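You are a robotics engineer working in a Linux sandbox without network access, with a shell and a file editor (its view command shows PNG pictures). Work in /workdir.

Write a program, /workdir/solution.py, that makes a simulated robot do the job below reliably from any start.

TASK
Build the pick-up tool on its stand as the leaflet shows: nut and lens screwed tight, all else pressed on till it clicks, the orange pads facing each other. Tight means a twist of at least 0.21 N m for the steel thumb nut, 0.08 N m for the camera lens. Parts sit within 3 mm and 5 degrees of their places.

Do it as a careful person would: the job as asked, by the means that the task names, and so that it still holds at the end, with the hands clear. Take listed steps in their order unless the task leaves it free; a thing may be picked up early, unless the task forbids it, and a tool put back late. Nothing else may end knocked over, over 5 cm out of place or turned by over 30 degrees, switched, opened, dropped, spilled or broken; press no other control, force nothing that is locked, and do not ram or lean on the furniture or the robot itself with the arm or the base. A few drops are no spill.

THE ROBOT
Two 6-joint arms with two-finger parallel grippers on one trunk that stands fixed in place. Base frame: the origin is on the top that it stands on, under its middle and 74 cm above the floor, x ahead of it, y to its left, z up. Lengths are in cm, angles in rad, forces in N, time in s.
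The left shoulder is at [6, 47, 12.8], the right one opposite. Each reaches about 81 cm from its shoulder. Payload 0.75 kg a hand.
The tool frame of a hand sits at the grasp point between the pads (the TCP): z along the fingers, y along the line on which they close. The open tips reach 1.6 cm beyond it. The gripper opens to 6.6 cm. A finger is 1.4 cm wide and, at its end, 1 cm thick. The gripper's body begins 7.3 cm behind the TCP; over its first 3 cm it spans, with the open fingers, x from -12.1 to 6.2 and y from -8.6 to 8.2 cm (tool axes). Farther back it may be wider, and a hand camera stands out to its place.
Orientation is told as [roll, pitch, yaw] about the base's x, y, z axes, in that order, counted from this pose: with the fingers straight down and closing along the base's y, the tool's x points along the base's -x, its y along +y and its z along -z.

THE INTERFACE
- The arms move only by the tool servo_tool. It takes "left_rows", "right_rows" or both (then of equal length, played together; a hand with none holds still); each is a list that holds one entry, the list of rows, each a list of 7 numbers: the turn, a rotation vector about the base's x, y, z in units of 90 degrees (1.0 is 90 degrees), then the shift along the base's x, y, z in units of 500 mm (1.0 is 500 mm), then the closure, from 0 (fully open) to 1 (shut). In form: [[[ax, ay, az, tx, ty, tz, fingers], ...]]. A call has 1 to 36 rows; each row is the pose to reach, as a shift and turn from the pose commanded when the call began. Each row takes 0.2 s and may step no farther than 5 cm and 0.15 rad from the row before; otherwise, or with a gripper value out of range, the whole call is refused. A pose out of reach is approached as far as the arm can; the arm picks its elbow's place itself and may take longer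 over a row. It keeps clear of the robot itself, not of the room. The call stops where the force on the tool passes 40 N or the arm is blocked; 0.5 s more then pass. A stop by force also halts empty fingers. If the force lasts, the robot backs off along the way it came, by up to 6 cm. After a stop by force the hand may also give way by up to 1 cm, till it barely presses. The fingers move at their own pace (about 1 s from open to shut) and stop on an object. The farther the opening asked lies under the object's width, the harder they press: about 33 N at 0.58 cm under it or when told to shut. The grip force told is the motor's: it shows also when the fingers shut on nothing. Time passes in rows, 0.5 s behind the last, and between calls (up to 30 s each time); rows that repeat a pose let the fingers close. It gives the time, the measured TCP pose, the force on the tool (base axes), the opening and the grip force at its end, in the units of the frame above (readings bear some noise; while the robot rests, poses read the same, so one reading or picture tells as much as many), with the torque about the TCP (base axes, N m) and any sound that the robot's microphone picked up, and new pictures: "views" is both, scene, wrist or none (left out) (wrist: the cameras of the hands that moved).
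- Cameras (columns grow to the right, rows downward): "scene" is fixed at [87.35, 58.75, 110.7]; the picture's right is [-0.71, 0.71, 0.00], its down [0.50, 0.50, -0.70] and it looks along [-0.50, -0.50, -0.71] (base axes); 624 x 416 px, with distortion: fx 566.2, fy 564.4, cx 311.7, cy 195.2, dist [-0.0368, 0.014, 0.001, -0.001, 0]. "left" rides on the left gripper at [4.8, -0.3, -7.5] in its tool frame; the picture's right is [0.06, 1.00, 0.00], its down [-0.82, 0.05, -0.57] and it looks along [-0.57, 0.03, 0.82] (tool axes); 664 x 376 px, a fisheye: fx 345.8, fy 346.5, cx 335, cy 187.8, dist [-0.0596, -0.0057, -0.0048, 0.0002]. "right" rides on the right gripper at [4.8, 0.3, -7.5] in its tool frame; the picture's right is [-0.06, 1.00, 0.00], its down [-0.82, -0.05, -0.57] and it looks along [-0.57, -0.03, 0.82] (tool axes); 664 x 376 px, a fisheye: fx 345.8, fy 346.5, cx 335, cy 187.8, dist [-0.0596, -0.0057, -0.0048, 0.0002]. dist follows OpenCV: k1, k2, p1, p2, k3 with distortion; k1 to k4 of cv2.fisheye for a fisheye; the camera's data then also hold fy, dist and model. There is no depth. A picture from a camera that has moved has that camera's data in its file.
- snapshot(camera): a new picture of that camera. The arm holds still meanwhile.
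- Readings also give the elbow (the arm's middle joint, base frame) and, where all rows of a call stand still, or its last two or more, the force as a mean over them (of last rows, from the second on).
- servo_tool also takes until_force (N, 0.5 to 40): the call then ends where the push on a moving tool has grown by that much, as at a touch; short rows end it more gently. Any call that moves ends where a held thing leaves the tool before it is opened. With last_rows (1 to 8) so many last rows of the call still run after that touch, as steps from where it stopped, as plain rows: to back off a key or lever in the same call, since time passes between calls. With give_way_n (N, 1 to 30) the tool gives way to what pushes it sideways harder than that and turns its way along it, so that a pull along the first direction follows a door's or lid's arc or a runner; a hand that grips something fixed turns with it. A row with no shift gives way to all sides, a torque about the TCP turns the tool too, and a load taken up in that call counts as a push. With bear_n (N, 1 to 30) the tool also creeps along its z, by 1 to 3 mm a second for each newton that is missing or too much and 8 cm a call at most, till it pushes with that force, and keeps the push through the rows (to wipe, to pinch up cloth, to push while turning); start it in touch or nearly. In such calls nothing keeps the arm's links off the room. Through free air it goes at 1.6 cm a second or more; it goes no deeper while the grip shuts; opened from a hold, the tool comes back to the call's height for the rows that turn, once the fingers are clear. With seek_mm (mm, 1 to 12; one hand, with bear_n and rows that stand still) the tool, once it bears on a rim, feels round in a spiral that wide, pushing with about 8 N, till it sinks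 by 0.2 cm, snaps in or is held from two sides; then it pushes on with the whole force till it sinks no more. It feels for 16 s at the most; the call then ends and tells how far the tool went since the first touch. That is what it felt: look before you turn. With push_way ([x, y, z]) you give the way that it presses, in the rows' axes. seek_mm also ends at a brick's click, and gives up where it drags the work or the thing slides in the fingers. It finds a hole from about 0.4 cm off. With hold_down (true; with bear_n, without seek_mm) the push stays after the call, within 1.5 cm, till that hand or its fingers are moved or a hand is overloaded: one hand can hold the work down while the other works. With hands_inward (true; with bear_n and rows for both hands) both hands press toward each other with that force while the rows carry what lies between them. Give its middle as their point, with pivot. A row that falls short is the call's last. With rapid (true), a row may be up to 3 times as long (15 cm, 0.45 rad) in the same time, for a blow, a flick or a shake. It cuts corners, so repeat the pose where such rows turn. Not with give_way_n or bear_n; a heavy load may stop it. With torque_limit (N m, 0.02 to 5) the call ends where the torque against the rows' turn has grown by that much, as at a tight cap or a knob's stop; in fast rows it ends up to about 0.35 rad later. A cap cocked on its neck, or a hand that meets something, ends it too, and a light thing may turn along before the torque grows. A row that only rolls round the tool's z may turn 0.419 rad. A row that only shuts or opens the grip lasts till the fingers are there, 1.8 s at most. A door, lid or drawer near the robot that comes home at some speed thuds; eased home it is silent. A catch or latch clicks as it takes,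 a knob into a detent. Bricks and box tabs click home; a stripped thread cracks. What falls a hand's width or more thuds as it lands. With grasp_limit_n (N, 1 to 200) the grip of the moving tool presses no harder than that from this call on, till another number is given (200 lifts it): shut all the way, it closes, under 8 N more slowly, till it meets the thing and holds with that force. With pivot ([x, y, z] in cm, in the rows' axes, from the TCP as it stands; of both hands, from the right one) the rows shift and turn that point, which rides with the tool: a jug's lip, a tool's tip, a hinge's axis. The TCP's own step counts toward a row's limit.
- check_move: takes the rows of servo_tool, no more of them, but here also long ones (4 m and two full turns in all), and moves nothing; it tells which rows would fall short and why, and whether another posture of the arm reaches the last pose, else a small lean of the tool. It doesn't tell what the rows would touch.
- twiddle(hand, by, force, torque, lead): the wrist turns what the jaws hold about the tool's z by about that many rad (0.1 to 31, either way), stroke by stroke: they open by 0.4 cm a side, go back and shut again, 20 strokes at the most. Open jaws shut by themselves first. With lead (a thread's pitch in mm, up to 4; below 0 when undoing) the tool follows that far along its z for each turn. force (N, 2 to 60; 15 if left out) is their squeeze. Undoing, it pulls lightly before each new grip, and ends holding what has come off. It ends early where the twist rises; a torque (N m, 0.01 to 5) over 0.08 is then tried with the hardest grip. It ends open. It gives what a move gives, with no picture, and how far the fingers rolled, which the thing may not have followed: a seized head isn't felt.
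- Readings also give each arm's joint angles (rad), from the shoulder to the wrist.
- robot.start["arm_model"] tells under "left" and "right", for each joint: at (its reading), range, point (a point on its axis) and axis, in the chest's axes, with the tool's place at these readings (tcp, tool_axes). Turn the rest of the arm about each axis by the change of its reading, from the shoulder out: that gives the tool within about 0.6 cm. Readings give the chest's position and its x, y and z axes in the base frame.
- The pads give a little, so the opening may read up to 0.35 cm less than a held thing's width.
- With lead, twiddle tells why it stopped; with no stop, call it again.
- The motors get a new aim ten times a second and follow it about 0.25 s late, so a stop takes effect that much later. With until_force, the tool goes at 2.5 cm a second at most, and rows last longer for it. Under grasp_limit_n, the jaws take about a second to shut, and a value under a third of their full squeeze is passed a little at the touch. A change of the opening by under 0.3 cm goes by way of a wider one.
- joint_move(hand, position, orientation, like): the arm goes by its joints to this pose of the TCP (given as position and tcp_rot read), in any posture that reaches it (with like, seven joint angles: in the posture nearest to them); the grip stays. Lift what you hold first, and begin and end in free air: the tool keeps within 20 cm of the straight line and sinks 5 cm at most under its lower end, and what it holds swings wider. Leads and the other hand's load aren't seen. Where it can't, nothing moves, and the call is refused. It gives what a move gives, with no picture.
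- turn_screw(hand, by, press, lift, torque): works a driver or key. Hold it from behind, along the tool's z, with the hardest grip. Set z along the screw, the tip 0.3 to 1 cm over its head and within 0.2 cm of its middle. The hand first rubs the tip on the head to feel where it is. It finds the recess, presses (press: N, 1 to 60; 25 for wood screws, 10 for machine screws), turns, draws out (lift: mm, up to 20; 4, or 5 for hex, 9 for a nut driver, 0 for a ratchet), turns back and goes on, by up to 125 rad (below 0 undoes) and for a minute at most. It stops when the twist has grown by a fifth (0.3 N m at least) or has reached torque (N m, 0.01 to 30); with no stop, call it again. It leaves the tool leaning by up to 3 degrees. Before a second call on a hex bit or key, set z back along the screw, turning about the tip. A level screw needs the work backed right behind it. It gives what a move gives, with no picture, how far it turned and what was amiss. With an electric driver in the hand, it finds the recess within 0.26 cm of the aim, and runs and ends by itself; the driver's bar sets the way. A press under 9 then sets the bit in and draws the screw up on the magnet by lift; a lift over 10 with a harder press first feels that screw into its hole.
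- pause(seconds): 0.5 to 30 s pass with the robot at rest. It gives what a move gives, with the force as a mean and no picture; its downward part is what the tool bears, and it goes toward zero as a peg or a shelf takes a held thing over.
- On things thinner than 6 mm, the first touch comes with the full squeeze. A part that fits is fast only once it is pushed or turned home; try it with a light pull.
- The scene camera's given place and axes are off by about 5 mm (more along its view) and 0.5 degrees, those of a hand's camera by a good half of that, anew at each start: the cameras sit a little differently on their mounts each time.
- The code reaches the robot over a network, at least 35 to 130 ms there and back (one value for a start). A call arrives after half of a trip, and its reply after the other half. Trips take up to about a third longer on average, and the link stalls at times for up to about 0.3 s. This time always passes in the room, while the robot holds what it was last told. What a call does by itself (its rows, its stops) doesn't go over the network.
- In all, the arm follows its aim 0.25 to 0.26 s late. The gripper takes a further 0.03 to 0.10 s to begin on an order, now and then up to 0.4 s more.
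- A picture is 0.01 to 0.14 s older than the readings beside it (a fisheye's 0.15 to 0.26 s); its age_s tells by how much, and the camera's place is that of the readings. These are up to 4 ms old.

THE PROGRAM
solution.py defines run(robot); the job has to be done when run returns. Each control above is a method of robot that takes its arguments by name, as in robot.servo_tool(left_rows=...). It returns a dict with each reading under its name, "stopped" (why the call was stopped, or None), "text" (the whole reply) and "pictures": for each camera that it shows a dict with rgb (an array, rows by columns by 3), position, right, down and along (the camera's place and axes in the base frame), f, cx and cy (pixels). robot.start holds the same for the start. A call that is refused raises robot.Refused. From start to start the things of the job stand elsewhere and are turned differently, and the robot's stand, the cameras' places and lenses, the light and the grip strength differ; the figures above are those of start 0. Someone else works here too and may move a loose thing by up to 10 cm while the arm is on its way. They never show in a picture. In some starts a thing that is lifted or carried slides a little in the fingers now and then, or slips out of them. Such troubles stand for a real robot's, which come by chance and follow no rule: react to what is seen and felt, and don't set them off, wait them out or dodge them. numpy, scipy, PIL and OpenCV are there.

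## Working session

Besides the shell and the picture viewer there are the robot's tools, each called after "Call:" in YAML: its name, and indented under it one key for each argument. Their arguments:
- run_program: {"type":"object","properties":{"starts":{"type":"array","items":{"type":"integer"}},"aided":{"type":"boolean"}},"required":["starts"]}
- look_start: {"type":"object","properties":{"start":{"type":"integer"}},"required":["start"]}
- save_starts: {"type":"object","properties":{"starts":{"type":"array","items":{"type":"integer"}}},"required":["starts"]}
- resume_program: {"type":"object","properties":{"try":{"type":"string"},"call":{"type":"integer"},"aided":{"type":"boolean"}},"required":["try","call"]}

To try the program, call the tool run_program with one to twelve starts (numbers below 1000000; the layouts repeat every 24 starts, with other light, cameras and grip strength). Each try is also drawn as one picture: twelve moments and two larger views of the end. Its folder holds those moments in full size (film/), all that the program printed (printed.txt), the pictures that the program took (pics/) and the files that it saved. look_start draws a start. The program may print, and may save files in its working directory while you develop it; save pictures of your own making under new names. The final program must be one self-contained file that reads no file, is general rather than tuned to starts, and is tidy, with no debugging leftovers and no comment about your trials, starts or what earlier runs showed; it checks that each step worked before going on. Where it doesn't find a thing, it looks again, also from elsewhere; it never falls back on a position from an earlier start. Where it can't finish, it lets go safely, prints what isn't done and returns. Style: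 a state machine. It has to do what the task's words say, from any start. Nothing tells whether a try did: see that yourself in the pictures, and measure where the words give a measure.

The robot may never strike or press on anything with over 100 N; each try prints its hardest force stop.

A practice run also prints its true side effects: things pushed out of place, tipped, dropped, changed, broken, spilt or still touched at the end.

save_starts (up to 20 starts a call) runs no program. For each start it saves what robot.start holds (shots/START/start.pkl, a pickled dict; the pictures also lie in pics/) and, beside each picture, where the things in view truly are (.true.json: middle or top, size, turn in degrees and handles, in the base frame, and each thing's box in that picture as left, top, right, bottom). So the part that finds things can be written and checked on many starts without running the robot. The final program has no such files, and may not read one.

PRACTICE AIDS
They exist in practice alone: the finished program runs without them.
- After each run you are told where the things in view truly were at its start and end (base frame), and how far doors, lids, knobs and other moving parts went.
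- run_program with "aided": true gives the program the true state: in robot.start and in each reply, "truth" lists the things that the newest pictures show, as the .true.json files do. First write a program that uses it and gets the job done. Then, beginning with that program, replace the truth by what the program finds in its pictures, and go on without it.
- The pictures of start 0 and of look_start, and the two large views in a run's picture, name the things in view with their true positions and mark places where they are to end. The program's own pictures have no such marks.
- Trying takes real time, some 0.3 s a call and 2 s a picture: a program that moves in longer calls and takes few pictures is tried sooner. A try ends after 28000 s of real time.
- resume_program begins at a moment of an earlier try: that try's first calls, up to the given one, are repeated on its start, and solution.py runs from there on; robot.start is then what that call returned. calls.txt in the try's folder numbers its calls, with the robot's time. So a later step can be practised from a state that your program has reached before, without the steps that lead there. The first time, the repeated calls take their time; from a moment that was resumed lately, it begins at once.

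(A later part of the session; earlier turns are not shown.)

```bash
cd /workdir && cat src/h_plan.py src/i_plan.py
```

```text
# ----------------------------------------------------------------------------------------
# Room for the hand, reach, routes and the choice of grips
# ----------------------------------------------------------------------------------------

JOINT_LOW = np.array([-2.95, -1.75, 0.25, -2.9, 0.2, -2.9])
JOINT_HIGH = np.array([2.95, 1.18, 2.86, 2.9, 2.14, 2.9])
ROUND = np.arange(24) * 15 * DEG
HALVES, QUARTERS = ROUND[::12], ROUND[::6]

# How a part is gripped (height of the fingertips on it, yaws of the hand); the turns that leave it looking the
# same; how far above its seat it first meets its counterpart, and below what height it is surely in; and the
# opening with which the fingertips can press on its top.
Handling = namedtuple("Handling", "tips yaws turns entry inside pressing")
HANDLING = {
    "plate": Handling(1.05, ROUND, [0.0], 3.7, 0.6, None),
    "nut": Handling(0.6, ROUND, ROUND, 1.25, 0.95, None),
    "blue coupling": Handling(0.9, ROUND, ROUND, 0.9, 0.75, 0.1),
    "red coupling": Handling(0.9, ROUND, ROUND, 0.9, 0.75, 0.1),
    "vacuum block": Handling(1.0, QUARTERS, HALVES, 0.6, 0.3, None),
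    "gripper body": Handling(1.8, QUARTERS, HALVES, 0.6, 0.3, None),
    "camera": Handling(2.2, QUARTERS, QUARTERS, 0.6, 0.3, None),
    "lens": Handling(0.85, ROUND, ROUND, 0.55, 0.48, None),
    "cup": Handling(0.5, ROUND, ROUND, 0.7, 0.55, 0.1),
    "finger": Handling(2.2, QUARTERS, [0.0], 0.8, 0.6, 0.1),
    "ring light": Handling(0.25, ROUND, ROUND, 1.5, 1.1, 4.0),
    "diffuser": Handling(0.25, ROUND, ROUND, 0.7, 0.55, 4.0),
}
LYING_GRIPS = {"finger": 3.55, "blue coupling": 1.8, "red coupling": 1.8, "cup": 1.4, "gripper body": 3.0, "camera": 3.2}

# How far above its seat a screwed part's thread starts, and its pitch; the squeeze and the twist for running
# it down; the squeeze and the twists to try for in tightening it.
Thread = namedtuple("Thread", "start pitch squeeze snug hard tight")
THREADS = {"nut": Thread(0.6, 0.1, 18, 0.08, 200, (0.26, 0.24, 0.22)), "lens": Thread(0.3, 0.1, 7, 0.05, 14, (0.11, 0.1, 0.09))}


def downward(x, y, z, yaw, lean=0.0):
    """A tool pose with the camera looking along the yaw; a positive lean swings the fingers back toward it."""
    return pose((x, y, z), turn(Z * yaw) @ turn(Y * lean) @ DOWN)


def raised(p, height):
    return flat(0, 0, height) @ p


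def above(tool, height):
    """The hand lifted, and drawn back if it leans so that its camera would lose sight of what is below."""
    return pose(height * (Z - tool[:3, 2] * (1, 1, 0) * (tool[2, 0] < 0))) @ tool


def top_of(shape, at):
    return at[2, 3] - shape.lowest(-at[:3, :3])


def span(shape, grip):
    """Where the two pads of a hand meet a shape, along the line on which they close."""
    pad = apply(grip, [(x, 0, z) for x in np.linspace(-0.6, 0.6, 5) for z in np.linspace(-0.6, TIP - 0.05, 12)])
    eyes = apply(grip, [(0, -200, 0), (0, 200, 0)])
    return [side * 200 * (1 - shape.cast(eye, pad - eye)[0].min()) for side, eye in zip((-1, 1), eyes)]


def grips(kind, at, lean):
    """The hand's poses, in a part's frame, that take it as it stands or lies; each with the width held."""
    how, shape, axis = HANDLING[kind], SHAPES[kind], at[:3, 2]
    floor = at[2, 3] + shape.lowest(at[:3, :3])
    if abs(axis[2]) > 0.8:
        height = how.tips + 0.7 if axis[2] > 0 else max(shape.middle[2], shape.high[2] - 1.5)
        ways = [(yaw + yaw_of(at), height) for yaw in how.yaws]
    else:
        heights = [LYING_GRIPS.get(kind, how.tips + 0.7), shape.middle[2]]
        ways = zip(QUARTERS + np.arctan2(axis[1], axis[0]), 2 * heights)
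    for yaw, height in ways:
        tool = downward(*apply(at, (0, 0, height)), yaw, lean) @ flat(0, 0, 0.7 - TIP)
        tool = raised(tool, max(0, floor + 0.15 - apply(tool, jaw_points(2))[:, 2].min()))
        low, high = span(shape, inverse(at) @ tool)
        if 0.5 < high - low < FULL_OPENING - 0.6:
            yield inverse(at) @ tool @ flat(0, (low + high) / 2), high - low


@cache
def jaw_points(opening):
    points = []
    for z in (TIP, 0.9, 0.0, -1.2, -2.4, -3.6, -4.8, -6.0):
        up = TIP - z
        thickness = np.clip(0.3 + 0.6 * up, 1.0, 3.4)
        xs = np.linspace(min(-0.7, -0.1 - 0.17 * up), 0.9 + (0.24 if z > -3.6 else 0.32) * up, 4)
        points += [(x, side * (opening / 2 + y), z) for x in xs for y in np.linspace(0, thickness, 4) for side in (-1, 1)]
    return np.array(points)


BODY_POINTS = np.array([(x, y, z) for z, pitch in ((-7.3, 1.6), (-11.0, 3.3))
                        for xs, ys in (((-12.1, 6.2), (-3.0, 3.0)), ((-3.0, 3.3), (-8.6, 8.6)))
                        for x in spaced(*xs, pitch) for y in spaced(*ys, pitch)]
                       + [(x, y, z) for z in (-14, -17, -20) for x in (-3.5, 0, 3.5) for y in (-3.5, 0, 3.5)])


def forearm_points(arm, q):
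    elbow, wrist = chain(arm.shoulder, q)[1][2:4]
    return np.linspace(wrist, elbow, 16)[:10] - Z * 3.5


class Obstacles:
    """The things that a hand must keep off, and the surroundings that it should."""

    def __init__(self, things, surroundings):
        self.solids = [(*thing.footprint(), thing.base is not None) for thing in things]
        self.surroundings = surroundings

    def room(self, points, stretch=1):
        """The least distance between the points and the things."""
        least = 9.0
        middle = (points.min(0) + points.max(0))[:2] / 2
        radius = np.linalg.norm(points[:, :2] - middle, axis=1).max()
        lowest = points[:, 2].min()
        for shape, at, aloft in self.solids:
            if np.hypot(*(at[:2, 3] - middle)) < radius + shape.radius + 4 and lowest < at[2, 3] + shape.high[2] + 4:
                local = apply(inverse(at), points)
                distance = shape.distance(local, stretch)
                least = min(least, (np.where(local[:, 2] < 0, np.maximum(distance, -local[:, 2]), distance) if aloft else distance).min())
        return least


def strain(arm, tool):
    """A cost for the joints' nearness to their ends; infinite beyond them."""
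    q = arm.joints(tool)
    margin = np.minimum(q - JOINT_LOW, JOINT_HIGH - q)
    if margin.min() < 0:
        return np.inf
    margin[2] = min(q[2] - JOINT_LOW[2], 5 * (JOINT_HIGH[2] - q[2]))
    return np.maximum(0, 1 - margin / (0.3, 0.1, 0.8, 0.3, 0.15, 0.8)) ** 2 @ (1, 1, 4, 1, 1, 1)


def hand_cost(arm, tool, opening, obstacles):
    """A cost for a pose of the hand among the obstacles; infinite where it cannot be."""
    cost = strain(arm, tool)
    body, jaws = apply(tool, BODY_POINTS), apply(tool, jaw_points(round(opening, 1)))
    if cost == np.inf or body[:, 2].min() < 0.3 or jaws[:, 2].min() < -0.1:
        return np.inf
    jaw_room = obstacles.room(jaws, 3)
    if jaw_room < 0.05:
        return np.inf
    body_room = min(obstacles.room(body), obstacles.room(forearm_points(arm, arm.joints(tool))) - 1.5)
    if body_room < 1:
        return np.inf
    body_room = min(body_room, body[:, 2].min() + 1.5, obstacles.surroundings.room(body))
    return cost + 9 * max(0, 1 - jaw_room / 1.1) ** 2 + 8 * max(0, 1 - body_room / 4) ** 2


def within_reach(arm, tool):
    """The pose, drawn toward the shoulder if the arm would be stretched there."""
    wrist = tool[:3, 3] - tool[:3, 2] * HAND - arm.shoulder
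    allowed = np.sqrt(max(58.8 ** 2 - wrist[2] ** 2, 1.0))
    return flat(*wrist[:2] * min(0, allowed / np.hypot(*wrist[:2]) - 1)) @ tool


def routes(arm, goal, obstacles):
    """Paths of joint readings that take the hand and what it holds over the things to a pose, the best first."""
    points = np.vstack([jaw_points(round(arm.opening, 1))[::5], BODY_POINTS])
    if arm.held:
        points = np.vstack([points, apply(arm.held.at, arm.held.shape.hull)])

    def clearance(q):
        placed = apply(arm.tool_at(q), points)
        return min(obstacles.room(placed), obstacles.surroundings.room(placed), placed[:, 2].min())

    ends = [arm.tool, goal]
    at_ends = [clearance(arm.joints(end)) for end in ends]

    def want(q):
        """How much nearer to the things a pose is than it should be, so far from the route's ends."""
        away = [np.linalg.norm((arm.tool_at(q) - end)[:2, 3]) for end in ends]
        return min(2.5, *(np.array(at_ends) + 0.4 * np.array(away))) - clearance(q)

    narrow = []
    for detour in (None, (26, 20), (24, 36)):
        for height in (0, 10, 14, 18, 22, 27):
            stops = [raised(end, max(0, height - end[2, 3])) for end in ends]
            if detour:
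                middle = arm.tool_at((arm.q + arm.joints(goal)) / 2)
                stops.insert(1, pose((detour[0], detour[1] * arm.sign, max(height, 10)), middle[:3, :3]))
            stops = [within_reach(arm, stop) for stop in stops]
            across = arm.paced(arm.joints(stops[0]), [arm.joints(stop) for stop in stops[1:]], 0.8)
            path = arm.line(stops[0], 3.0) + across + arm.line(goal, 3.0, stops[-1])
            wanting = max(want(q) for q in path)
            if wanting < 0.2:
                yield path
            elif wanting < 2 and min(map(clearance, path)) > min(0.5, *at_ends) - 0.1:
                narrow.append((wanting + 0.2 * len(narrow), path))
    yield from (path for _, path in sorted(narrow, key=lambda entry: entry[0]))
# ----------------------------------------------------------------------------------------
# Choosing the hand and the grip for a part
# ----------------------------------------------------------------------------------------


class Seat(namedtuple("Seat", "base place")):
    """A pose on a thing, or on the bench if there is no base."""

    def at(self, height=0.0):
        return raised(self.base.at @ self.place if self.base else self.place, height)

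    def turned(self, angle):
        return Seat(self.base, self.place @ flat(0, 0, 0, angle))


Plan = namedtuple("Plan", "cost arm part grip width seat")
LEANS = (0, -12, 12, -24, 24, -36)
STEEP_LEANS = (28, 32, -48, -52, -56, -60)
NARROW = ("vacuum block", "gripper body", "finger")


def priced(plans, price):
    """The plans that have a price, with it added to their cost; the cheapest first."""
    plans = (plan._replace(cost=plan.cost + price(plan)) for plan in plans)
    return sorted((plan for plan in plans if plan.cost < np.inf), key=lambda plan: plan.cost)


def key_of(arm, tool):
    return (arm, *np.round(tool[:3].ravel(), 2))


@cache
def over_bench(lean):
    """A leaning hand, as low as it may go."""
    tool = downward(0, 0, 0, 0, lean * DEG)
    return raised(tool, -min(apply(tool, jaw_points(2))[:, 2].min() - 0.1, apply(tool, BODY_POINTS)[:, 2].min() - 0.7))


def puttings(kind, grip):
    """The best way each to put a held part down so that it will stand, lie, or stay upside down: cost and pose."""
    shape, best = SHAPES[kind], {}
    rests = [(tilt_of(poses[0]), 10 * DEG) for poses in resting_poses(kind)]
    rests[0] = (0.0, max(4 * DEG, shape.tipping - 17 * DEG))
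    for lean in range(-88, 37, 4):
        at = over_bench(lean) @ inverse(grip)
        for tilt, margin in rests:
            if abs(tilt_of(at) - tilt) < margin:
                drop, turnings = at[2, 3] + shape.lowest(at[:3, :3]), round(tilt / (90 * DEG))
                cost = 20 * turnings + abs(tilt_of(at) - tilt) / (4 * DEG) + 4 * max(drop, 0)
                if drop < 1.2 * shape.radius - 0.3 and cost < best.get(turnings, [np.inf])[0]:
                    best[turnings] = cost, flat(*-apply(at, shape.middle)[:2], max(-drop, 0)) @ at
    return best.values()


class Planner:
    """Plans for one part, with the things as they stand now."""

    def __init__(self, cell, part):
        self.cell, self.part, self.how = cell, part, HANDLING[part.kind]
        self.obstacles = cell.obstacles()
        self.picking_costs, self.onward_costs, self.verdicts = {}, {}, {}

    def mounting(self, seat, detour):
        """The best way to put the part on a seat, or to move it first if that saves more than the cost of a detour."""
        leans = LEANS[:1] if self.part.kind in THREADS else LEANS
        placings = priced(self.holds(flat(0, 0), leans, seat), self.placing_cost)
        turned = [plan._replace(grip=flat(0, 0, 0, angle) @ plan.grip, seat=seat.turned(-angle))
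                  for plan in placings for angle in self.how.turns if tilt_of(self.part.at) < 30 * DEG]
        direct = self.best_allowed(priced(turned, self.picking_cost))
        if not placings or direct and direct.cost < placings[0].cost + detour + 4:
            return direct
        move = self.best_allowed(priced(self.movings(placings), lambda plan: detour))
        return min(filter(None, (direct, move)), key=lambda plan: plan.cost, default=None)

    def regripping(self):
        """The best way to grip the part where it is mounted."""
        holds = self.holds(flat(0, 0), LEANS + STEEP_LEANS, Seat(None, self.part.at))
        return self.best_allowed(priced(holds, self.picking_cost))

    def holds(self, at, leans, seat=None):
        """The ways to hold the part if it stands so; leaning costs, and so does gripping a narrow part endwise."""
        kind = self.part.kind
        return [Plan(min((lean / 12) ** 2, abs(lean) / 6) + 3 * (kind in NARROW and at[2, 2] > 0.8 > abs(grip[1, 1])),
                     arm, self.part, grip, width, seat)
                for lean in leans for grip, width in grips(kind, at, lean * DEG) for arm in self.cell.arms]

    def picking_cost(self, plan):
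        """The cost of taking the part so; dearer where a like try has failed."""
        tool = self.part.at @ plan.grip
        key = key_of(plan.arm, tool)
        if key not in self.picking_costs:
            failures = sum(arm is plan.arm and np.sum(was[:3, :3] * tool[:3, :3]) > 2.8 for arm, was in self.cell.failed)
            opening = min(plan.width + 1.2, FULL_OPENING)
            self.picking_costs[key] = hand_cost(plan.arm, tool, opening, self.obstacles) + 3 * failures
        return self.picking_costs[key]

    def placing_cost(self, plan):
        """The cost of holding the part on its seat; the camera should see the stand, and a thread needs room to turn."""
        arm, kind, tool = plan.arm, self.part.kind, plan.seat.at() @ plan.grip
        cost = strain(arm, raised(tool, self.how.entry + 1))
        if cost == np.inf:
            return cost
        opening, obstacles = plan.width + 0.8, self.cell.obstacles(self.part, [Thing(kind, plan.seat.at())])
        cost += hand_cost(arm, tool, opening, obstacles)
        if plan.seat.base:
            points = [(x, y, STAND_TOP) for x in range(-9, 10, 3) for y in (-4, 0, 4)]
            pixels = arm.lens.project(apply(inverse(tool @ arm.mount) @ self.cell.all_of("stand")[0].at, points))
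            cost += 1.5 * (1 - np.mean((pixels > (60, 0)).all(1) & (pixels < (600, 230)).all(1)))
        if plan.seat.base and kind in THREADS and cost < np.inf:
            cost += 3 * strain(arm, raised(tool, 2))
            cost += sum(hand_cost(arm, tool @ flat(0, 0, 0, roll), opening + 0.3, obstacles) for roll in (-0.9, 0.9)) / 4
        return cost

    def guard_cost(self, arm, tool):
        """A cost for a pose that the robot's guard against meeting itself barely allows; infinite if it does not."""
        key = key_of(arm, tool)
        if key not in self.verdicts and len(self.verdicts) < 90:
            allowed = self.cell.allowed
            self.verdicts[key] = np.inf if not allowed(arm, tool) else 0 if allowed(arm, tool, 0.7) else 4
        return self.verdicts.get(key, np.inf)

    def best_allowed(self, plans):
        best = None
        for plan in plans:
            if best and plan.cost >= best.cost:
                break
            cost = plan.cost
            for at in (self.part.at, plan.seat.at()):
                cost += self.guard_cost(plan.arm, at @ plan.grip) if cost < np.inf else 0
            if cost < (best.cost if best else np.inf):
                best = plan._replace(cost=cost)
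        return best

    def free_spots(self):
        """Spots all over the bench where the part can be put, each with a cost for its nearness to other things."""
        obstacles, spots = self.cell.obstacles(self.part), []
        grid = [np.array([[x, y, 0.2]]) for x in range(14, 37, 2) for y in range(-30, 31, 2)]
        rooms = [min(obstacles.room(spot, 0.1), obstacles.surroundings.room(spot) - 4) - self.part.shape.radius for spot in grid]
        costs = [max(0, 6 - room) + np.hypot(spot[0, 0] - 24, spot[0, 1] / 2) / 10 for room, spot in zip(rooms, grid)]
        for k in np.argsort(costs):
            if rooms[k] > 1 and len(spots) < 14 and all(np.linalg.norm(grid[k][0, :2] - spot) > 5 for _, spot in spots):
                spots.append((costs[k], grid[k][0, :2]))
        return spots

    def onward_cost(self, spot, at, stands, placings):
        """How hard it would be to go on from where the part is put down: to mount it, or else to stand it up."""
        yaw = yaw_of(at) if stands else np.arctan2(at[1, 2], at[0, 2])
        key = (*spot, round(yaw / (15 * DEG)), stands)
        if key not in self.onward_costs:
            if stands:
                period = 2 * np.pi / len(self.how.turns)
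                yaws = [yaw + period * round(wrap(yaw_of(plan.seat.at()) - yaw) / period) for plan in placings]
                costs = [plan.cost + strain(plan.arm, flat(*spot, 0, yaw) @ plan.grip) for plan, yaw in zip(placings, yaws)]
            else:
                costs = [hand_cost(arm, downward(*spot, 2, yaw, 28 * DEG), 3, self.obstacles) for arm in self.cell.arms]
            self.onward_costs[key] = min(*costs, 40)
        return self.onward_costs[key]

    def movings(self, placings):
        """The ways to put the part on a free spot, more upright than it is if that can be, and handy for what follows."""
        placings = [plan for arm in self.cell.arms for plan in [plan for plan in placings if plan.arm is arm][:6]]
        picks = priced(self.holds(self.part.at, LEANS + STEEP_LEANS), self.picking_cost)
        ways = sorted(((plan.cost + cost, at, plan) for plan in picks for cost, at in puttings(self.part.kind, plan.grip)),
                      key=lambda way: way[0])
        spots, plans, taken = self.free_spots(), [], []
        for cost, at, plan in ways:
            if taken.count(plan.arm) < 6 and len(self.verdicts) < 70 and self.guard_cost(plan.arm, self.part.at @ plan.grip) < np.inf:
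                taken.append(plan.arm)
                for crowding, spot in spots:
                    for place in (flat(*spot, 0, yaw) @ at for yaw in ROUND[::2]):
                        if strain(plan.arm, place @ plan.grip) < 5:
                            onward = self.onward_cost(spot, place, cost - plan.cost < 20, placings)
                            plans.append(plan._replace(cost=cost + crowding + onward, seat=Seat(None, place)))
        likely = sorted(plans, key=lambda plan: plan.cost + 2 * strain(plan.arm, plan.seat.place @ plan.grip))
        return priced(likely[:250], self.placing_cost)
```

```bash
cd /workdir && cat src/g_find.py src/i_world.py
```

```text
# ----------------------------------------------------------------------------------------
# Finding things: painting the models and comparing them with a picture
# ----------------------------------------------------------------------------------------


def tint(rgb):
    """Colours as their difference from the bench's, with hue counting for more than brightness."""
    def parts(c):
        total = c.sum(-1, keepdims=True) + 30
        return np.concatenate([0.4 * np.log(total), c @ np.array([[3, -1.5], [0, 3], [-3, -1.5]], c.dtype) / total], -1)
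    difference = (parts(rgb) - parts(TABLE_COLOUR)).astype(np.float32)
    return difference / np.sqrt(1 + (difference ** 2).sum(-1, keepdims=True) / 0.8)


FACE_TINTS = tint(FACE_COLOURS)
HINT, SURE = 0.92, 1.1


def paint(shape, at, camera, rays):
    """How far off each of the camera's rays meets the shape, and the tint that it has there."""
    seen_at = inverse(camera) @ at
    reach, piece, face = shape.cast(inverse(seen_at)[:3, 3], rays.reshape(-1, 3) @ seen_at[:3, :3])
    tints = FACE_TINTS[shape.material[piece], 1 * (np.abs(at[2, face]) > 0.7)]
    return reach.reshape(rays.shape[:-1]), tints.reshape(rays.shape)


def symmetry(kind):
    """In how many turns about its axis a thing looks the same."""
    return len(HANDLING[kind].turns) if kind in HANDLING else 1 + (kind == "rest")


@cache
def resting_poses(kind):
    """The ways in which a thing can lie on the bench, turned every way that looks different; upright first."""
    shape, turns = SHAPES[kind], symmetry(kind)
    middle, sides = shape.middle, shape.high - shape.low
    lying = [np.eye(3)] + [turn(X * np.pi)] * (kind in HANDLING and kind not in ("plate", "finger", "vacuum block"))
    for k in (0, 1)[:1 + (turns <= 2)] if kind in HANDLING and sides[2] > sides[0] / 2 else ():
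        points = np.vstack([np.c_[a[:, k], b[:, 2]] for a in (shape.lows, shape.highs) for b in (shape.lows, shape.highs)])
        hull = cv2.approxPolyDP(cv2.convexHull((points - middle[[k, 2]]).astype(np.float32)), 0.04, True)[:, 0]
        for a, b in zip(hull, np.roll(hull, 1, 0)):
            along = unit(b - a)
            down = np.zeros(3)
            down[[k, 2]] = unit(a - along * (a @ along))
            steady = min(-a @ along, b @ along) > 0.08 * (a @ down[[k, 2]])
            if steady and abs(down[2]) < 0.9 and (turns == 1 or down[k] > 0):
                lying.append(Rotation.align_vectors([-Z], [down])[0].as_matrix())
    poses = []
    for rotation in lying:
        centre = rotation @ middle
        base = pose((-centre[0], -centre[1], -shape.lowest(rotation)), rotation)
        poses.append([flat(0, 0, 0, yaw) @ base for yaw in ROUND[:24 // turns if abs(rotation[2, 2]) > 0.9 else 24]])
    return poses


def tilt_of(at):
    return np.arccos(np.clip(at[2, 2], -1, 1))


def overlap(shape, at, other, there):
    """Whether two things would stand in each other's place."""
    return any(a.distance(apply(inverse(p) @ q, [b.middle]))[0] < 0.3 * b.girth
               for a, p, b, q in ((shape, at, other, there), (other, there, shape, at)))


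class Scan:
    """A view, and what of it the things that are known account for."""

    SIDE = 20

    def __init__(self, view, camera, surroundings):
        self.view, self.camera, self.surroundings = view, camera, surroundings
        self.tints = tint(view.image)
        self.backdrop = np.zeros_like(self.tints)
        self.depth = np.full(view.clear.shape, np.inf)
        self.known, self.blurred = [], {}

    def explain(self, shape, at):
        lens = self.view.lens
        points = apply(inverse(self.camera) @ at, shape.hull)
        pixels = lens.project(points[unit(points)[:, 2] > 0.3])
        if len(pixels):
            low, high = np.maximum(pixels.min(0) - 3, 0).astype(int), np.maximum(pixels.max(0) + 3, 0).astype(int)
            window = np.s_[low[1]:high[1], low[0]:high[0]]
            reach, tints = paint(shape, at, self.camera, lens.grid_rays[window])
            self.backdrop[window] = np.where((reach < self.depth[window])[..., None], tints, self.backdrop[window])
            self.depth[window] = np.minimum(self.depth[window], reach)
        self.known.append((shape, at))
        self.blurred = {}

    def layers(self, pitch):
        """The picture and the backdrop, as blurred as samples so many pixels apart need them."""
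        level = round(2 * np.log2(max(pitch, 1)))
        if level not in self.blurred:
            clear = self.view.clear[..., None].astype(np.float32)
            blur = 0.7 * 2 ** (level / 2)
            self.blurred[level] = [cv2.GaussianBlur(layer * clear, (0, 0), width) for layer, width in
                                   ((self.tints, np.sqrt(blur ** 2 - 0.4)), (self.backdrop, np.hypot(blur, 0.6)))]
        return self.blurred[level]

    def blobs(self):
        """Pixels where something stands out from the backdrop on all sides, each with its rough radius."""
        energy = np.clip(np.linalg.norm(np.subtract(*self.layers(1)), axis=2) / 0.3 - 0.3, 0, 1)
        layers = np.dstack([energy, self.view.clear.astype(np.float32)])
        for level in range(1, 6):
            layers = cv2.pyrDown(layers)
            smooth = cv2.GaussianBlur(layers, (0, 0), 2.2, borderType=cv2.BORDER_CONSTANT)
            energy = (smooth[..., 0] + 0.02) / (smooth[..., 1] + 0.05)
            xx, xy, yy = (cv2.Sobel(energy, -1, 2 - k, k) / 4 for k in range(3))
            response = (-(xx + yy) / 2 - np.hypot((xx - yy) / 2, xy)) * (smooth[..., 1] > 0.5)
            for row, column in np.argwhere((response >= cv2.dilate(response, np.ones((5, 5)))) & (response > 0.015)):
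                yield np.array([column, row]) * 2.0 ** level, 3.3 * 2 ** level

    def place(self, pixel, height):
        """Where a thing stands whose middle, so high above its foot, is seen at a pixel."""
        eye, ray = self.camera[:3, 3], self.camera[:3, :3] @ self.view.lens.rays(pixel)
        spot = eye + ray * (height - eye[2]) / min(ray[2], -1e-3)
        floor = max([0] + [40 - shape.cast(apply(inverse(at), (*spot[:2], 40)), -at[2:3, :3])[0][0] for shape, at in self.known
                           if shape.high[2] < 9])
        return np.r_[(eye + ray * (floor + height - eye[2]) / min(ray[2], -1e-3))[:2], floor]

    def match(self, shape, poses, reach=0):
        """Of some poses about one spot, slid over the picture: the best likeness (1 at most), its pose, the slide."""
        lens, back = self.view.lens, inverse(self.camera)
        pixels = lens.project(np.vstack([apply(back @ at, shape.corners) for at in poses]))
        middle, size = (pixels.max(0) + pixels.min(0)) / 2, np.ptp(pixels, axis=0)
        pitch = max(np.sqrt(size.prod()) / self.SIDE, 0.7)
        counts = np.minimum(size / pitch / 2 + 4, 40).astype(int)
        wide = middle + pitch * np.dstack(np.meshgrid(*(np.arange(-n - reach, n + reach + 1) for n in counts)))
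        grid = wide[reach:len(wide) - reach, reach:wide.shape[1] - reach]
        seen, backdrop = (sample(layer, wide) for layer in self.layers(pitch))
        clear = sample(self.view.clear, wide, cv2.INTER_NEAREST).astype(np.float32)[..., None]
        rays, excess = lens.rays(grid), (seen - backdrop) * clear
        hidden = sample(np.minimum(self.depth, 1e3).astype(np.float32), grid, cv2.INTER_NEAREST)

        def dot(a, b):
            return np.einsum("ijk,ijk->ij", a, b)[..., None]

        picture = np.dstack([excess, backdrop * clear, dot(excess, backdrop), dot(backdrop, backdrop) * clear, dot(excess, excess), clear,
                             clear * np.clip(2 - dot(excess, excess) / 0.04, 0, 1)])
        picture = sliding_window_view(picture.transpose(2, 0, 1).copy(), grid.shape[:2], (1, 2)).reshape(11, -1, grid[..., 0].size)
        best = (0.0, poses[0], np.zeros(2))
        for at in poses:
            depth, tints = paint(shape, at, self.camera, rays)
            solid = (depth < hidden + 0.5).astype(np.float32)
            cover = cv2.GaussianBlur(solid, (0, 0), 0.8).ravel()
            colour = cv2.GaussianBlur(tints * solid[..., None], (0, 0), 0.8).reshape(-1, 3).T
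            around = cv2.dilate(solid, cv2.getStructuringElement(cv2.MORPH_ELLIPSE, (7, 7))).ravel()
            agreement = sum(picture[k] @ colour[k] for k in range(3)) - picture[6] @ cover
            expected = (picture[9] @ (colour ** 2).sum(0) + picture[7] @ cover ** 2
                        - 2 * sum(picture[3 + k] @ (colour[k] * cover) for k in range(3)))
            shown = picture[9] @ around / (around.sum() + 1e-6)
            border = around * (cover < 0.02)
            clean = picture[10] @ border / (picture[9] @ border + 0.05 * border.sum() + 1e-6)
            likeness = (2 * agreement / (expected + picture[8] @ around + 1e-3)
                        * np.clip(2.5 * shown - 0.9, 0, 1) * np.minimum(0.5 + 0.7 * clean, 1))
            k = likeness.argmax()
            if likeness[k] > best[0]:
                best = (likeness[k], at, (np.array(divmod(k, 2 * reach + 1)[::-1]) - reach) * pitch)
        return best

    def settle(self, shape, poses, pixel, reach):
        """The best likeness, and its pose, of a thing that rests in one of these ways near a pixel."""
        spot = self.place(pixel, apply(poses[0], shape.middle)[2])
        likeness, at, slide = self.match(shape, [pose(spot) @ p for p in poses], reach)
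        return likeness, pose(-spot) @ at, pixel + slide

    def candidates(self, kinds, upright=True):
        """Likeness, kind and pose for all that the blobs might be, the likeliest first."""
        found = []
        for pixel, radius in self.blobs():
            ray = self.camera[:3, :3] @ self.view.lens.rays(pixel)
            inland = self.surroundings.room(self.place(pixel, 1.5)[None])
            for kind in (kind for kind in kinds if ray[2] < -0.55 and inland > -SHAPES[kind].radius):
                shape = SHAPES[kind]
                size = shape.girth * self.view.lens.focal[0] * -ray[2] / max(self.camera[2, 3] - shape.middle[2], 3)
                for poses in resting_poses(kind)[:1 if upright else None] if 0.5 < size / radius < 1.7 else ():
                    likeness, at, centre = self.settle(shape, poses[::3], pixel, 5)
                    for step in (15 * DEG, 5 * DEG)[:1 + (len(poses) > 1)]:
                        if likeness > 0.45:
                            turns = [flat(0, 0, 0, k * step) @ at for k in (0, -1, 1)[:len(poses)]]
                            likeness, at, centre = self.settle(shape, turns, centre, 2)
                    if likeness > 0.55:
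                        found.append((likeness, kind, pose(self.place(centre, apply(at, shape.middle)[2])) @ at))
        return sorted(found, key=lambda entry: -entry[0])

    def weigh(self, shape, at, doubt):
        """How well a thing near this pose accounts for the picture's colours and edges, and its refined pose."""
        hiders = [(other, inverse(self.camera) @ there) for other, there in self.known
                  if np.linalg.norm((there - at)[:2, 3]) < other.radius + shape.radius + 6]
        best = (0.0, at)
        for search in (0, 12):
            fit = Fit(self.view, shape, inverse(self.camera) @ best[1], doubt, search, hiders, at[2, 3] < 2.5)
            refined = self.camera @ fit.seen_at
            best = max(best, (self.match(shape, [refined])[0] + 0.5 * fit.support, refined), key=lambda entry: entry[0])
            if not 0.9 < best[0] < 1.2 or shape.girth < 2:
                break
        return best

    def guesses(self, kinds, least, calibrated=True):
        """Merit, kind and pose for what the picture may show; before the arm is calibrated, of upright things only."""
        weighed = []
        for likeness, kind, at in self.candidates(kinds, not calibrated):
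            shape = SHAPES[kind]
            if likeness > least - 0.38 and not any(merit > likeness + 0.4 and overlap(shape, at, SHAPES[other], there)
                                                   for merit, other, there in weighed):
                middle = pose(apply(at, shape.middle))
                for angle in {"finger": QUARTERS, "plate": HALVES, "stand": HALVES}.get(kind, [0]):
                    turned = middle @ flat(0, 0, 0, angle) @ inverse(middle) @ at
                    merit, refined = self.weigh(shape, turned, resting_doubt(turned, 1.5, 8, 0.5, 0.2 if calibrated else 0.6))
                    weighed.append((merit, kind, refined))
        return [guess for guess in weighed if guess[0] > least]

    def reweigh(self, guesses, yaw, shift):
        """Guesses made from another picture, with their merit and pose in this one."""
        weighed = [self.weigh(SHAPES[kind], at, resting_doubt(at, 1.5, yaw, shift, 0.15)) for _, kind, at in guesses]
        return [(merit, kind, at) for (_, kind, _), (merit, at) in zip(guesses, weighed)]


def near(guess, spot):
    _, kind, at = guess
    return np.linalg.norm((apply(at, SHAPES[kind].middle) - spot)[:2]) < 2.5


def distinct(guesses, least):
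    """The best guess for each place, the clearest first; a thing is less likely to be found upside down."""
    kept = []
    for merit, kind, at in sorted(guesses, key=lambda guess: 0.03 * (guess[2][2, 2] < -0.8) - guess[0]):
        if merit > least and not any(overlap(SHAPES[kind], at, SHAPES[other], there) for _, other, there in kept):
            kept.append((merit, kind, at))
    return kept
# ----------------------------------------------------------------------------------------
# What stands where
# ----------------------------------------------------------------------------------------

STOCK = {kind: 1 for kind in [*HANDLING, "stand", "rest"]} | {"cup": 2, "finger": 2}


class Shot(namedtuple("Shot", "arm q view")):
    """A view, and the joint readings at which it was taken."""

    def camera(self):
        return self.arm.tool_at(self.q) @ self.arm.mount


class Surroundings:
    """Where the bench should show and does not, something is taken to rise from it like a leaning board."""

    CELLS = np.dstack(np.meshgrid(np.arange(-40.0, 90), np.arange(-80.0, 80), 0.0))
    SLOPE, TOP = 1.8, 28.0

    def __init__(self, shots=(), things=()):
        seen, bench = np.zeros((2, *self.CELLS.shape[:2]), bool)
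        for shot in shots:
            view = shot.view
            pixels = view.lens.project(apply(inverse(shot.camera()), self.CELLS))
            plain = np.linalg.norm(tint(cv2.GaussianBlur(view.image, (0, 0), 1.5)) * (0.35, 1, 1), axis=2) < 0.13
            plain = sample(plain * view.clear, pixels, cv2.INTER_NEAREST)
            bench |= cv2.morphologyEx(plain, cv2.MORPH_OPEN, np.ones((3, 3))) > 0
            seen |= cv2.erode(sample(view.clear, pixels, cv2.INTER_NEAREST), np.ones((5, 5))) > 0
        for shape, at in (thing.footprint() for thing in things):
            bench |= shape.distance(apply(inverse(at), self.CELLS.reshape(-1, 3))).reshape(bench.shape) < 1.2
        nearest = tuple(distance_transform_edt(~(seen | bench), return_distances=False, return_indices=True))
        risen = cv2.morphologyEx((seen & ~bench)[nearest].astype(np.uint8), cv2.MORPH_OPEN, np.ones((7, 7)))
        outside, inside = (np.minimum(cv2.distanceTransform(part, cv2.DIST_L2, 5), 99) for part in (1 - risen, risen))
        self.inland = outside - inside

    def room(self, points):
        inland = sample(self.inland, points[:, :2] - self.CELLS[0, 0, :2])
        return np.maximum(inland + points[:, 2] / self.SLOPE, points[:, 2] - self.TOP).min()


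class World:
    def __init__(self, robot):
        self.robot, self.belief = robot, Belief()
        self.arms = [Arm(robot, side, self.belief) for side in ("left", "right")]
        self.fixtures = [Thing("pole", flat(0, 0))] + [Thing("arm base", flat(*arm.shoulder[:2])) for arm in self.arms]
        self.things, self.surroundings = [], Surroundings()

    def all_of(self, kind):
        return [thing for thing in self.things if thing.kind == kind]

    def missing(self):
        return [kind for kind, count in STOCK.items() if len(self.all_of(kind)) < count]

    def add(self, kind, at, doubt):
        thing = Thing(kind, at)
        self.things.append(thing)
        self.belief.reset(thing, doubt)
        return thing

    def drop(self, thing):
        self.things.remove(thing)
        self.belief.forget(thing)

    def discover(self, arm, view):
        """Notes each upright thing that a view shows, as one seen before or as a new one."""
        scan = Scan(view, arm.tool @ arm.mount, self.surroundings)
        sightings = distinct(scan.guesses(STOCK, SURE, calibrated=False), SURE)
        for merit, kind, at in sorted(sightings, key=lambda s: (not self.all_of(s[1]), STOCK[s[1]], -s[0])):
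            seen_at = inverse(scan.camera) @ at
            fits = [(*self.compare(arm, thing, seen_at), thing) for thing in self.all_of(kind)]
            surprise, start, thing = min(fits, key=lambda entry: entry[0], default=(np.inf, seen_at, None))
            if surprise > 20:
                at, start = arm.tool @ arm.mount @ seen_at, seen_at
                eye = (arm.tool @ arm.mount)[:3, 3]
                foot = eye + (at[:3, 3] - eye) * eye[2] / (eye[2] - at[2, 3])
                thing = self.add(kind, flat(*foot[:2], 0, yaw_of(at)), spread([0.1, 0.1, 20], [4, 4, 0.02 + 0.4 * (kind == "finger")]))
            guess, jacobians = arm.sight(thing)
            fit = Fit(view, thing.shape, guess, self.belief.doubt(jacobians) + model_doubt(thing.shape, guess), on_table=True, start=start)
            thing.evidence += merit - 1.05
            if fit.support > GOOD_FIT - 0.1:
                take_in(arm, thing, fit)

    def compare(self, arm, thing, seen_at):
        """How surprising it would be that a sighting is of this thing, and the sighting turned as the thing is."""
        guess, jacobians = arm.sight(thing)
        angle = yaw_of(inverse(seen_at) @ guess)
        seen_at = seen_at @ flat(0, 0, 0, angle - wrap(angle, 2 * np.pi / symmetry(thing.kind)))
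        miss = twist_between(guess, seen_at)
        ray = inverse(guess)[:3, 3]
        doubt = self.belief.doubt(jacobians) + spread(12, 0.15) + block_diag(np.zeros((3, 3)), np.outer(ray, ray) * 0.03 ** 2)
        return miss @ np.linalg.solve(doubt, miss), seen_at

    def prune(self):
        """Keeps the things that were seen well, and of each kind no more than there are."""
        kept = []
        for thing in sorted(self.things, key=lambda thing: -thing.evidence):
            if (thing.evidence < 0.25 or sum(other.kind == thing.kind for other in kept) >= STOCK[thing.kind]
                    or any(overlap(thing.shape, thing.at, other.shape, other.at) for other in kept + self.fixtures)):
                self.drop(thing)
            else:
                kept.append(thing)

    def scan(self, shot, but=None):
        """A scan of a picture in which the known things are accounted for."""
        arm, q, view = shot
        scan = Scan(view, shot.camera(), self.surroundings)
        for thing in self.things + self.fixtures:
            if thing is not but and thing.holder in (None, arm):
                scan.explain(thing.shape, arm.tool_at(q) @ thing.at if thing.holder else thing.at)
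        return scan

    def obstacles(self, but=None, more=()):
        standing = [thing for thing in self.things if thing.holder is None and thing is not but]
        return Obstacles([*self.fixtures, *standing, *more], self.surroundings)

    def vacant(self, kind, at):
        """Whether a thing of this kind is missing, and no other stands in this place."""
        return kind in self.missing() and not any(overlap(SHAPES[kind], at, other.shape, other.at)
                                                  for other in self.things + self.fixtures if other.holder is None)

    def guesses(self, shots):
        """What the pictures may show of the missing things, however they lie."""
        return [guess for shot in shots for guess in self.scan(shot).guesses(self.missing(), HINT)]

    def observe(self, arm, loose=()):
        """Takes a picture and refines the belief on the things near by."""
        view = arm.look()
        for thing in self.things:
            thing.support = 0.0
        seen = [(thing, arm.sight(thing)[0]) for thing in self.things if thing.holder in (None, arm)]
        seen = [(thing, np.linalg.norm(at[:3, 3])) for thing, at in seen
                if in_view(view, thing.shape, at) > (0.05 if thing.holder or thing.kind == "plate" else 0.3)]
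        for thing, distance in sorted(seen, key=lambda s: (s[0].holder is None, -s[0].shape.radius)):
            if distance < 36:
                near = [other for other, _ in seen if other.holder or not thing.holder and gap(other, thing) < 6]
                thing.support = track(arm, view, thing, near, looseness(thing) if thing.holder or thing in loose else None)
        return Shot(arm, arm.q, view)

    def merit(self, shot, thing):
        """How well a picture bears out that a thing stands where it is believed to."""
        return self.scan(shot, thing).weigh(thing.shape, thing.at, resting_doubt(thing.at, 0.5, 1, 0.08, 0.08))[0]
```

```bash
cd /workdir && cat src/i_cell.py
```

```text
# ----------------------------------------------------------------------------------------
# The skills of the hands
# ----------------------------------------------------------------------------------------

TOUCH, GENTLE, HARD = 2, 3.5, 200
LOOKOUTS = [(22, 10, 40), (18, 26, 40), (22, 34, -40), (18, 18, -140)]


def resting_height(kind):
    """How far above its seat a part is let go."""
    return THREADS[kind].start if kind in THREADS else 0.0


def clicks(kind):
    return kind != "plate" and kind not in THREADS


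class Cell(World):
    def __init__(self, robot):
        super().__init__(robot)
        self.failed = []

    def travel(self, arm, goal):
        self.make_way(arm)
        self.go(arm, goal)

    def make_way(self, arm):
        for other in self.arms:
            if other is not arm:
                self.park(other)

    def park(self, arm):
        goal = downward(28, 40 * arm.sign, 22, 0)
        if np.linalg.norm((arm.tool - goal)[:3, 3]) > 3:
            self.go(arm, goal)

    def go(self, arm, goal):
        path = next(filter(arm.can_follow, routes(arm, within_reach(arm, goal), self.obstacles())), None)
        if path is None:
            raise Trouble(f"the {arm.side} hand has no way there")
        if not arm.follow(path, holds=2):
            raise Trouble(f"the {arm.side} arm stopped on its way")
        if np.abs(arm.aim - arm.q).max() > 0.06:
            arm.sag = np.clip(arm.sag, -0.02, 0.02)
            arm.reset_aim()
            arm.glide(within_reach(arm, goal), 0.5, holds=2)

    def allowed(self, arm, tool, slack=0.0):
        """Whether the robot's guard against meeting itself lets the arm come down to a pose, and so far round it."""
        self.make_way(arm)
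        around = [arm.joints(flat(*(slack * turn(Z * angle) @ (1, 0, -0.7))) @ tool) for angle in QUARTERS if slack]
        for via in ([], [downward(26, 20 * arm.sign, 22, 0)]):
            stops = [within_reach(arm, raised(end, max(0, 20 - end[2, 3]))) for end in (arm.tool, *via, tool)]
            path = arm.paced(arm.q, [arm.joints(stop) for stop in stops], 2) + arm.line(tool, 2, stops[-1])
            if arm.can_follow(path, around):
                return True
        return False

    # Looking

    def lookouts(self, sweep):
        """Poses from which the hands' cameras see the whole bench; each sweep looks from elsewhere."""
        for arm in self.arms:
            for x, y, yaw in LOOKOUTS[::arm.sign]:
                yield arm, downward(x + 2 * sweep, (y - 4 * sweep) * arm.sign, 26 - 2 * sweep,
                                    (yaw + (0, -35, 25)[sweep]) * arm.sign * DEG, 22 * DEG)

    def survey(self):
        shots, sighted = [], set()
        for arm, goal in self.lookouts(0):
            self.travel(arm, goal)
            view = arm.look()
            if arm not in sighted and sight_fingers(arm, view):
                sighted.add(arm)
            self.discover(arm, view)
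            shots.append(Shot(arm, arm.q, view))
        self.prune()
        self.surroundings = Surroundings(shots, self.things + self.fixtures[:1])
        self.follow_up(shots)
        self.surroundings = Surroundings(shots, self.things + self.fixtures[:1])

    def look_at(self, spot, distance, leans=(20, 8, -6), unlike=None):
        """Takes a picture of a spot with the hand that gets there most easily, from elsewhere than another shot."""
        obstacles, choices = self.obstacles(), []
        for arm, yaw, lean, back in product(self.arms, ROUND[::2], leans, (0, 7)):
            tool = downward(0, 0, 0, yaw, lean * DEG)
            tool[:3, 3] = spot - apply(tool, arm.mount[:3, 3] + (distance + back) * np.array([-0.34, 0, 0.94]))
            cost, eye = hand_cost(arm, tool, FULL_OPENING, obstacles), apply(tool, arm.mount[:3, 3])
            jaws = apply(tool, jaw_points(FULL_OPENING))
            if cost < 12 and min(self.surroundings.room(jaws), obstacles.room(jaws) - 1) > 1:
                cost += back / 2 + (leans[0] - lean) / 15 + np.abs(arm.joints(tool) - arm.q).max() / 2
                cost += 6 * (obstacles.room(np.linspace(spot, eye, 16)[2:]) < 0.5)
                cost += max(0, 12 - np.linalg.norm(eye - unlike.camera()[:3, 3])) / 3 if unlike else 0
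                choices.append((cost, arm, tool))
        for _, arm, tool in sorted(choices, key=lambda choice: choice[0])[:16]:
            if self.allowed(arm, tool):
                arm.set_jaws(FULL_OPENING)
                self.travel(arm, tool)
                return [self.observe(arm)]
        return []

    def inspect(self, spot, distance, hints):
        """Looks at a spot from above and aslant, and notes the missing things that both pictures bear out."""
        for shot in self.look_at(spot, distance):
            scan = self.scan(shot)
            guesses = scan.reweigh(hints, 8, 0.5) + scan.guesses(self.missing(), HINT)
            guesses = [guess for guess in guesses if guess[0] > SURE - 0.1 and near(guess, spot) and self.vacant(*guess[1:])]
            for other in self.look_at(spot, distance, (-14, -2, 10), shot) if guesses else ():
                guesses = [((first[0] + second[0]) / 2, *first[1:]) for first, second in zip(guesses, self.scan(other).reweigh(guesses, 3, 0.2))]
            for _, kind, at in distinct(guesses, SURE - 0.03):
                if self.vacant(kind, at):
                    self.add(kind, at, resting_doubt(at, 2, 4, 0.25, 0.15))

    def follow_up(self, shots):
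        """Takes a close look at whatever the pictures hint at of the missing things."""
        hints, tried = self.guesses(shots), []
        for hint in distinct(hints, HINT):
            _, kind, at = hint
            if len(tried) < 6 and self.vacant(kind, at) and not any(near(hint, spot) for spot in tried):
                tried.append(apply(at, SHAPES[kind].middle))
                close = sorted((hint for hint in hints if near(hint, tried[-1])), key=lambda hint: -hint[0])
                self.inspect(tried[-1], 19 + SHAPES[kind].radius, close[:4])

    def search(self, kinds, spots):
        """Looks about the spots for whatever is missing, then all over the bench while one of these kinds is."""
        for spot in spots:
            if self.missing():
                self.follow_up(self.look_at(spot, 30))
        for sweep in range(3):
            for arm, goal in self.lookouts(sweep):
                if set(kinds) & set(self.missing()) and self.allowed(arm, goal):
                    self.travel(arm, goal)
                    self.follow_up([self.observe(arm)])

    # Picking and putting

    def clearance(self, part, tool):
        """How far the jaws must rise from a pose to be clear of a part."""
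        return top_of(part.shape, part.at) - apply(tool, jaw_points(2))[:, 2].min()

    def overhead(self, tool, least, room=1.5):
        """The hand lifted from a pose by at least so much, and till it has this room to open wide among the things."""
        obstacles = self.obstacles()
        poses = [above(tool, least + more) for more in range(12)]
        return next((at for at in poses if obstacles.room(apply(at, jaw_points(FULL_OPENING))) > room), poses[-1])

    def approach(self, plan, least):
        """Brings the open jaws round a part, making sure on the way that it is still there."""
        arm, part = plan.arm, plan.part
        clear = self.clearance(part, part.at @ plan.grip)
        arm.set_jaws(FULL_OPENING)
        self.travel(arm, self.overhead(part.at @ plan.grip, clear + 4, 2.7))
        if self.merit(self.observe(arm, [part]), part) < least:
            raise Trouble(f"the {part.kind} is not where it was")
        arm.grip(plan.width + 1.2)
        arm.glide(above(part.at @ plan.grip, clear + 0.7), 0.8, holds=2)
        if self.merit(self.observe(arm), part) < least - 0.3:
            raise Trouble(f"the {part.kind} is not where it was")
        arm.glide(part.at @ plan.grip, 0.25)
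        if arm.reply["stopped"] or np.linalg.norm(arm.miss(part.at @ plan.grip)) > 0.55:
            raise Trouble(f"the hand did not get down to the {part.kind}")
        arm.grip(0, grasp_limit_n=HARD)
        if abs(arm.opening - plan.width + 0.1) > 0.45:
            raise Trouble(f"the grip on the {part.kind} failed")

    def lift(self, plan):
        arm, part = plan.arm, plan.part
        part.at = inverse(arm.tool) @ part.at
        part.at[1, 3] -= (part.at @ plan.grip)[1, 3]
        part.holder, part.base, arm.held, arm.width = arm, None, part, arm.opening
        carry = adjoint(inverse(part.at))
        self.belief.reset(part, carry @ spread([0.7, 1.5, 1], [0.12, 0.05, 0.12]) @ carry.T)
        arm.glide(raised(arm.tool, 3), 0.8)

    def holding(self, arm, seat, height=0.0):
        """The hand's pose that has the held part at a height above its seat."""
        return seat.at(height) @ inverse(arm.held.at)

    def height(self, arm, seat):
        return -arm.miss(self.holding(arm, seat))[2]

    def set_down(self, arm, seat):
        """Puts the held part on the bench."""
        self.travel(arm, self.holding(arm, seat, 3))
        self.observe(arm)
        arm.hover(self.holding(arm, seat), 0.8)
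        arm.sink(self.holding(arm, seat, -0.3), 0.6)
        self.withdraw(arm, self.let_go(arm, seat))

    def insert(self, arm, seat):
        """Puts the held part on its counterpart and presses it as far as the grip allows; true if it clicked.

        A part that goes on another that is only clipped in is held gently: when it snaps home out of a
        hard grip, it jerks the other loose.
        """
        part, snaps = arm.held, arm.snaps
        how, delicate = HANDLING[part.kind], seat.base.kind not in ("stand", "plate")
        level = how.entry - 0.7 if part.kind == "plate" else resting_height(part.kind) - 0.15
        self.travel(arm, self.holding(arm, seat, how.entry + 3))
        if delicate:
            arm.grip(0, grasp_limit_n=GENTLE)
        self.observe(arm)
        arm.hover(self.holding(arm, seat, level), how.entry - level + 1.1)
        self.observe(arm)
        arm.sink(self.holding(arm, seat, level), how.entry - level - 0.15)
        if part.kind == "plate" and self.height(arm, seat) < how.entry - 0.3:
            arm.glide(self.holding(arm, seat, -0.1), 0.12)
        elif clicks(part.kind) and not delicate and arm.snaps == snaps and self.height(arm, seat) < how.entry + 0.2:
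            arm.press(self.holding(arm, seat, -0.3), 18)
        if arm.snaps == snaps:
            self.observe(arm)
            miss = arm.miss(self.holding(arm, seat))
            if -miss[2] > how.inside or np.hypot(*miss[:2]) > 0.25 or clicks(part.kind) and not how.pressing:
                raise Trouble(f"the {part.kind} does not go in")
        return arm.snaps > snaps

    def let_go(self, arm, seat, height=0.0):
        """Opens the jaws a little, leaving the held part at a height above its seat; gives the part."""
        part = arm.part_with()
        self.rest_on(part, seat, height)
        arm.grip(arm.opening + 1.1)
        return part

    def rest_on(self, part, seat, height=0.0):
        if seat.base:
            part.at = seat.at(height) @ flat(0, 0, 0, yaw_of(inverse(seat.at()) @ part.at) * (symmetry(part.kind) > 4))
        part.base = seat.base
        self.belief.reset(part, spread(1, 0.1))

    def withdraw(self, arm, part):
        arm.glide(self.overhead(arm.tool, self.clearance(part, arm.tool) + 1.5), 0.7, holds=2)

    def push_home(self, arm, part):
        """Presses with the fingertips on top of a part that is below them; true if it clicked."""
        snaps = arm.snaps
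        arm.grip(HANDLING[part.kind].pressing)
        lowest_edge = (0.25 + np.clip(-4 * arm.tool[2, 0], -0.6, 0.6), 0, TIP)
        goal = arm.reaching(apply(part.at, Z * part.shape.high[2]), lowest_edge)
        arm.hover(goal, 1.0)
        arm.sink(raised(goal, -0.5), 0.5)
        if arm.snaps == snaps:
            arm.press(raised(goal, -0.9), 21)
        arm.glide(self.overhead(goal, 2), 0.7)
        arm.grip(FULL_OPENING)
        return arm.snaps > snaps

    def sits(self, arm, part, seat, height):
        """Whether the hand's camera shows a part upright on its seat, or no more than a height above it."""
        tall = part.shape.high[2]
        for rise in (0, 4):
            if rise:
                arm.glide(within_reach(arm, above(arm.tool, rise)), holds=2)
            shot = self.observe(arm, [part])
            off = inverse(seat.at()) @ part.at
            top = apply(off, Z * tall) - Z * tall
            if (np.hypot(*top[:2]) < 0.22 + 0.04 * tall and top[2] < height and tilt_of(off) < (5 + 4 / part.shape.radius) * DEG
                    and (part.support > GOOD_FIT or self.merit(shot, part) > 0.7)):
                return True
        return False

    def back_off(self, arm):
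        """Frees a hand from whatever it has met; a part that it carries stays in it."""
        if arm.closure > 0.95:
            arm.grip(0 if arm.held else arm.opening + 1.1, grasp_limit_n=HARD)
        if arm.tool[2, 3] < 18:
            arm.glide(within_reach(arm, raised(arm.tool, 4)), 0.5, holds=2)

    def reseat(self, plan):
        """Grips a mounted part and, unless that alone makes it click, lifts it a little and presses it home anew."""
        arm, before = plan.arm, plan.arm.snaps - plan.arm.pops
        self.approach(plan, 0)
        rest, home, snaps = arm.aim, arm.tool, arm.snaps
        for _ in range(3):
            if arm.snaps - arm.pops > before or arm.snaps > snaps:
                break
            for step in range(1, 20):
                if arm.miss(home)[2] > -0.18:
                    arm.ramp(rest + arm.nudge(Z * 0.2 * step), 2, 0)
            arm.ramp(rest, 4)
            if arm.snaps == snaps:
                arm.press(raised(home, -0.4), 21)
        arm.grip(plan.width + 1.1)
        self.withdraw(arm, plan.part)
        return arm.snaps - arm.pops > before or arm.snaps > snaps

    # Screwing

    def stroke_range(self, arm, part):
        """Between which angles the wrist can roll round a part that stands between the open jaws."""
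        obstacles = self.obstacles(part)

        def crowding(q):
            tool = arm.tool_at(q)
            return hand_cost(arm, tool, arm.opening, obstacles) - min(strain(arm, tool), 99)

        for most in (3, 1, 0.3, np.inf):
            ends = []
            for step in np.outer((-0.1, 0.1), np.eye(6)[5]):
                q = arm.q
                while crowding(q + step) < most:
                    q = q + step
                ends.append(q)
            if ends[1][5] - ends[0][5] > 1.2 and arm.can_follow(arm.paced(arm.q, ends)):
                return max(ends[0][5], -2.8), min(ends[1][5], 2.8)
        raise Trouble(f"the hand has no room to turn the {part.kind}")

    def wind_back(self, arm, part, angle):
        """Rolls the open jaws to an angle and lets them down round a part, so that the arm will follow its thread."""
        lifted = arm.aim + arm.nudge(Z * 1.5)
        roll = np.eye(6)[5] * (angle - arm.aim[5])
        arm.play([lifted, lifted + roll, arm.aim + arm.nudge(Z * 0.4) + roll])
        if not arm.sink(arm.reaching(apply(part.at, Z * HANDLING[part.kind].tips))):
            raise Trouble(f"the hand did not get down to the {part.kind}")

    def stroke(self, arm, angle, rows, squeeze, twist):
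        """Grips a part, turns it clockwise under a light push and eases off; gives the angle and whether it resisted."""
        rest, start = arm.aim, arm.q[5]
        arm.grip(0, grasp_limit_n=TOUCH)
        arm.ramp(rest + arm.load(-Z * 7), 2, 0, grasp_limit_n=squeeze)
        arm.roll(angle, rows, torque_limit=twist)
        resisted, angle = "torque" in (arm.reply["stopped"] or ""), arm.q[5] - start
        arm.ramp(np.r_[rest[:5], arm.q[5]], 1, 0)
        return angle, resisted

    def screw(self, arm, part, seat):
        """Turns a part that stands below the open jaws till it resists the full twist twice running."""
        thread, opening = THREADS[part.kind], arm.opening
        length, twists = 2 * np.pi * thread.start / thread.pitch, thread.tight
        upright = downward(*apply(part.at, Z * (HANDLING[part.kind].tips + TIP)), yaw_of(arm.tool @ pose(rotation=DOWN)))
        arm.hover(upright, 0.4)
        low, high = self.stroke_range(arm, part)
        turned, resistances = 0.0, 0
        while turned < length + 20:
            part.at = seat.at(max(0, thread.start * (1 - turned / length)))
            self.wind_back(arm, part, low)
            if resistances or turned > length + 5:
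                angle, resisted = self.stroke(arm, 1.0, 25, thread.hard, twists[0])
                if not resisted and turned > length:
                    twists = twists[1:] or twists
            else:
                angle, resisted = self.stroke(arm, high - low, 1, thread.squeeze, thread.snug)
            arm.grip(opening)
            turned, resistances = turned + max(angle, 0.5), (resistances + 1) * resisted
            if resistances == 3:
                part.at = seat.at()
                return self.withdraw(arm, part)
        raise Trouble(f"the {part.kind} does not get tight")
```

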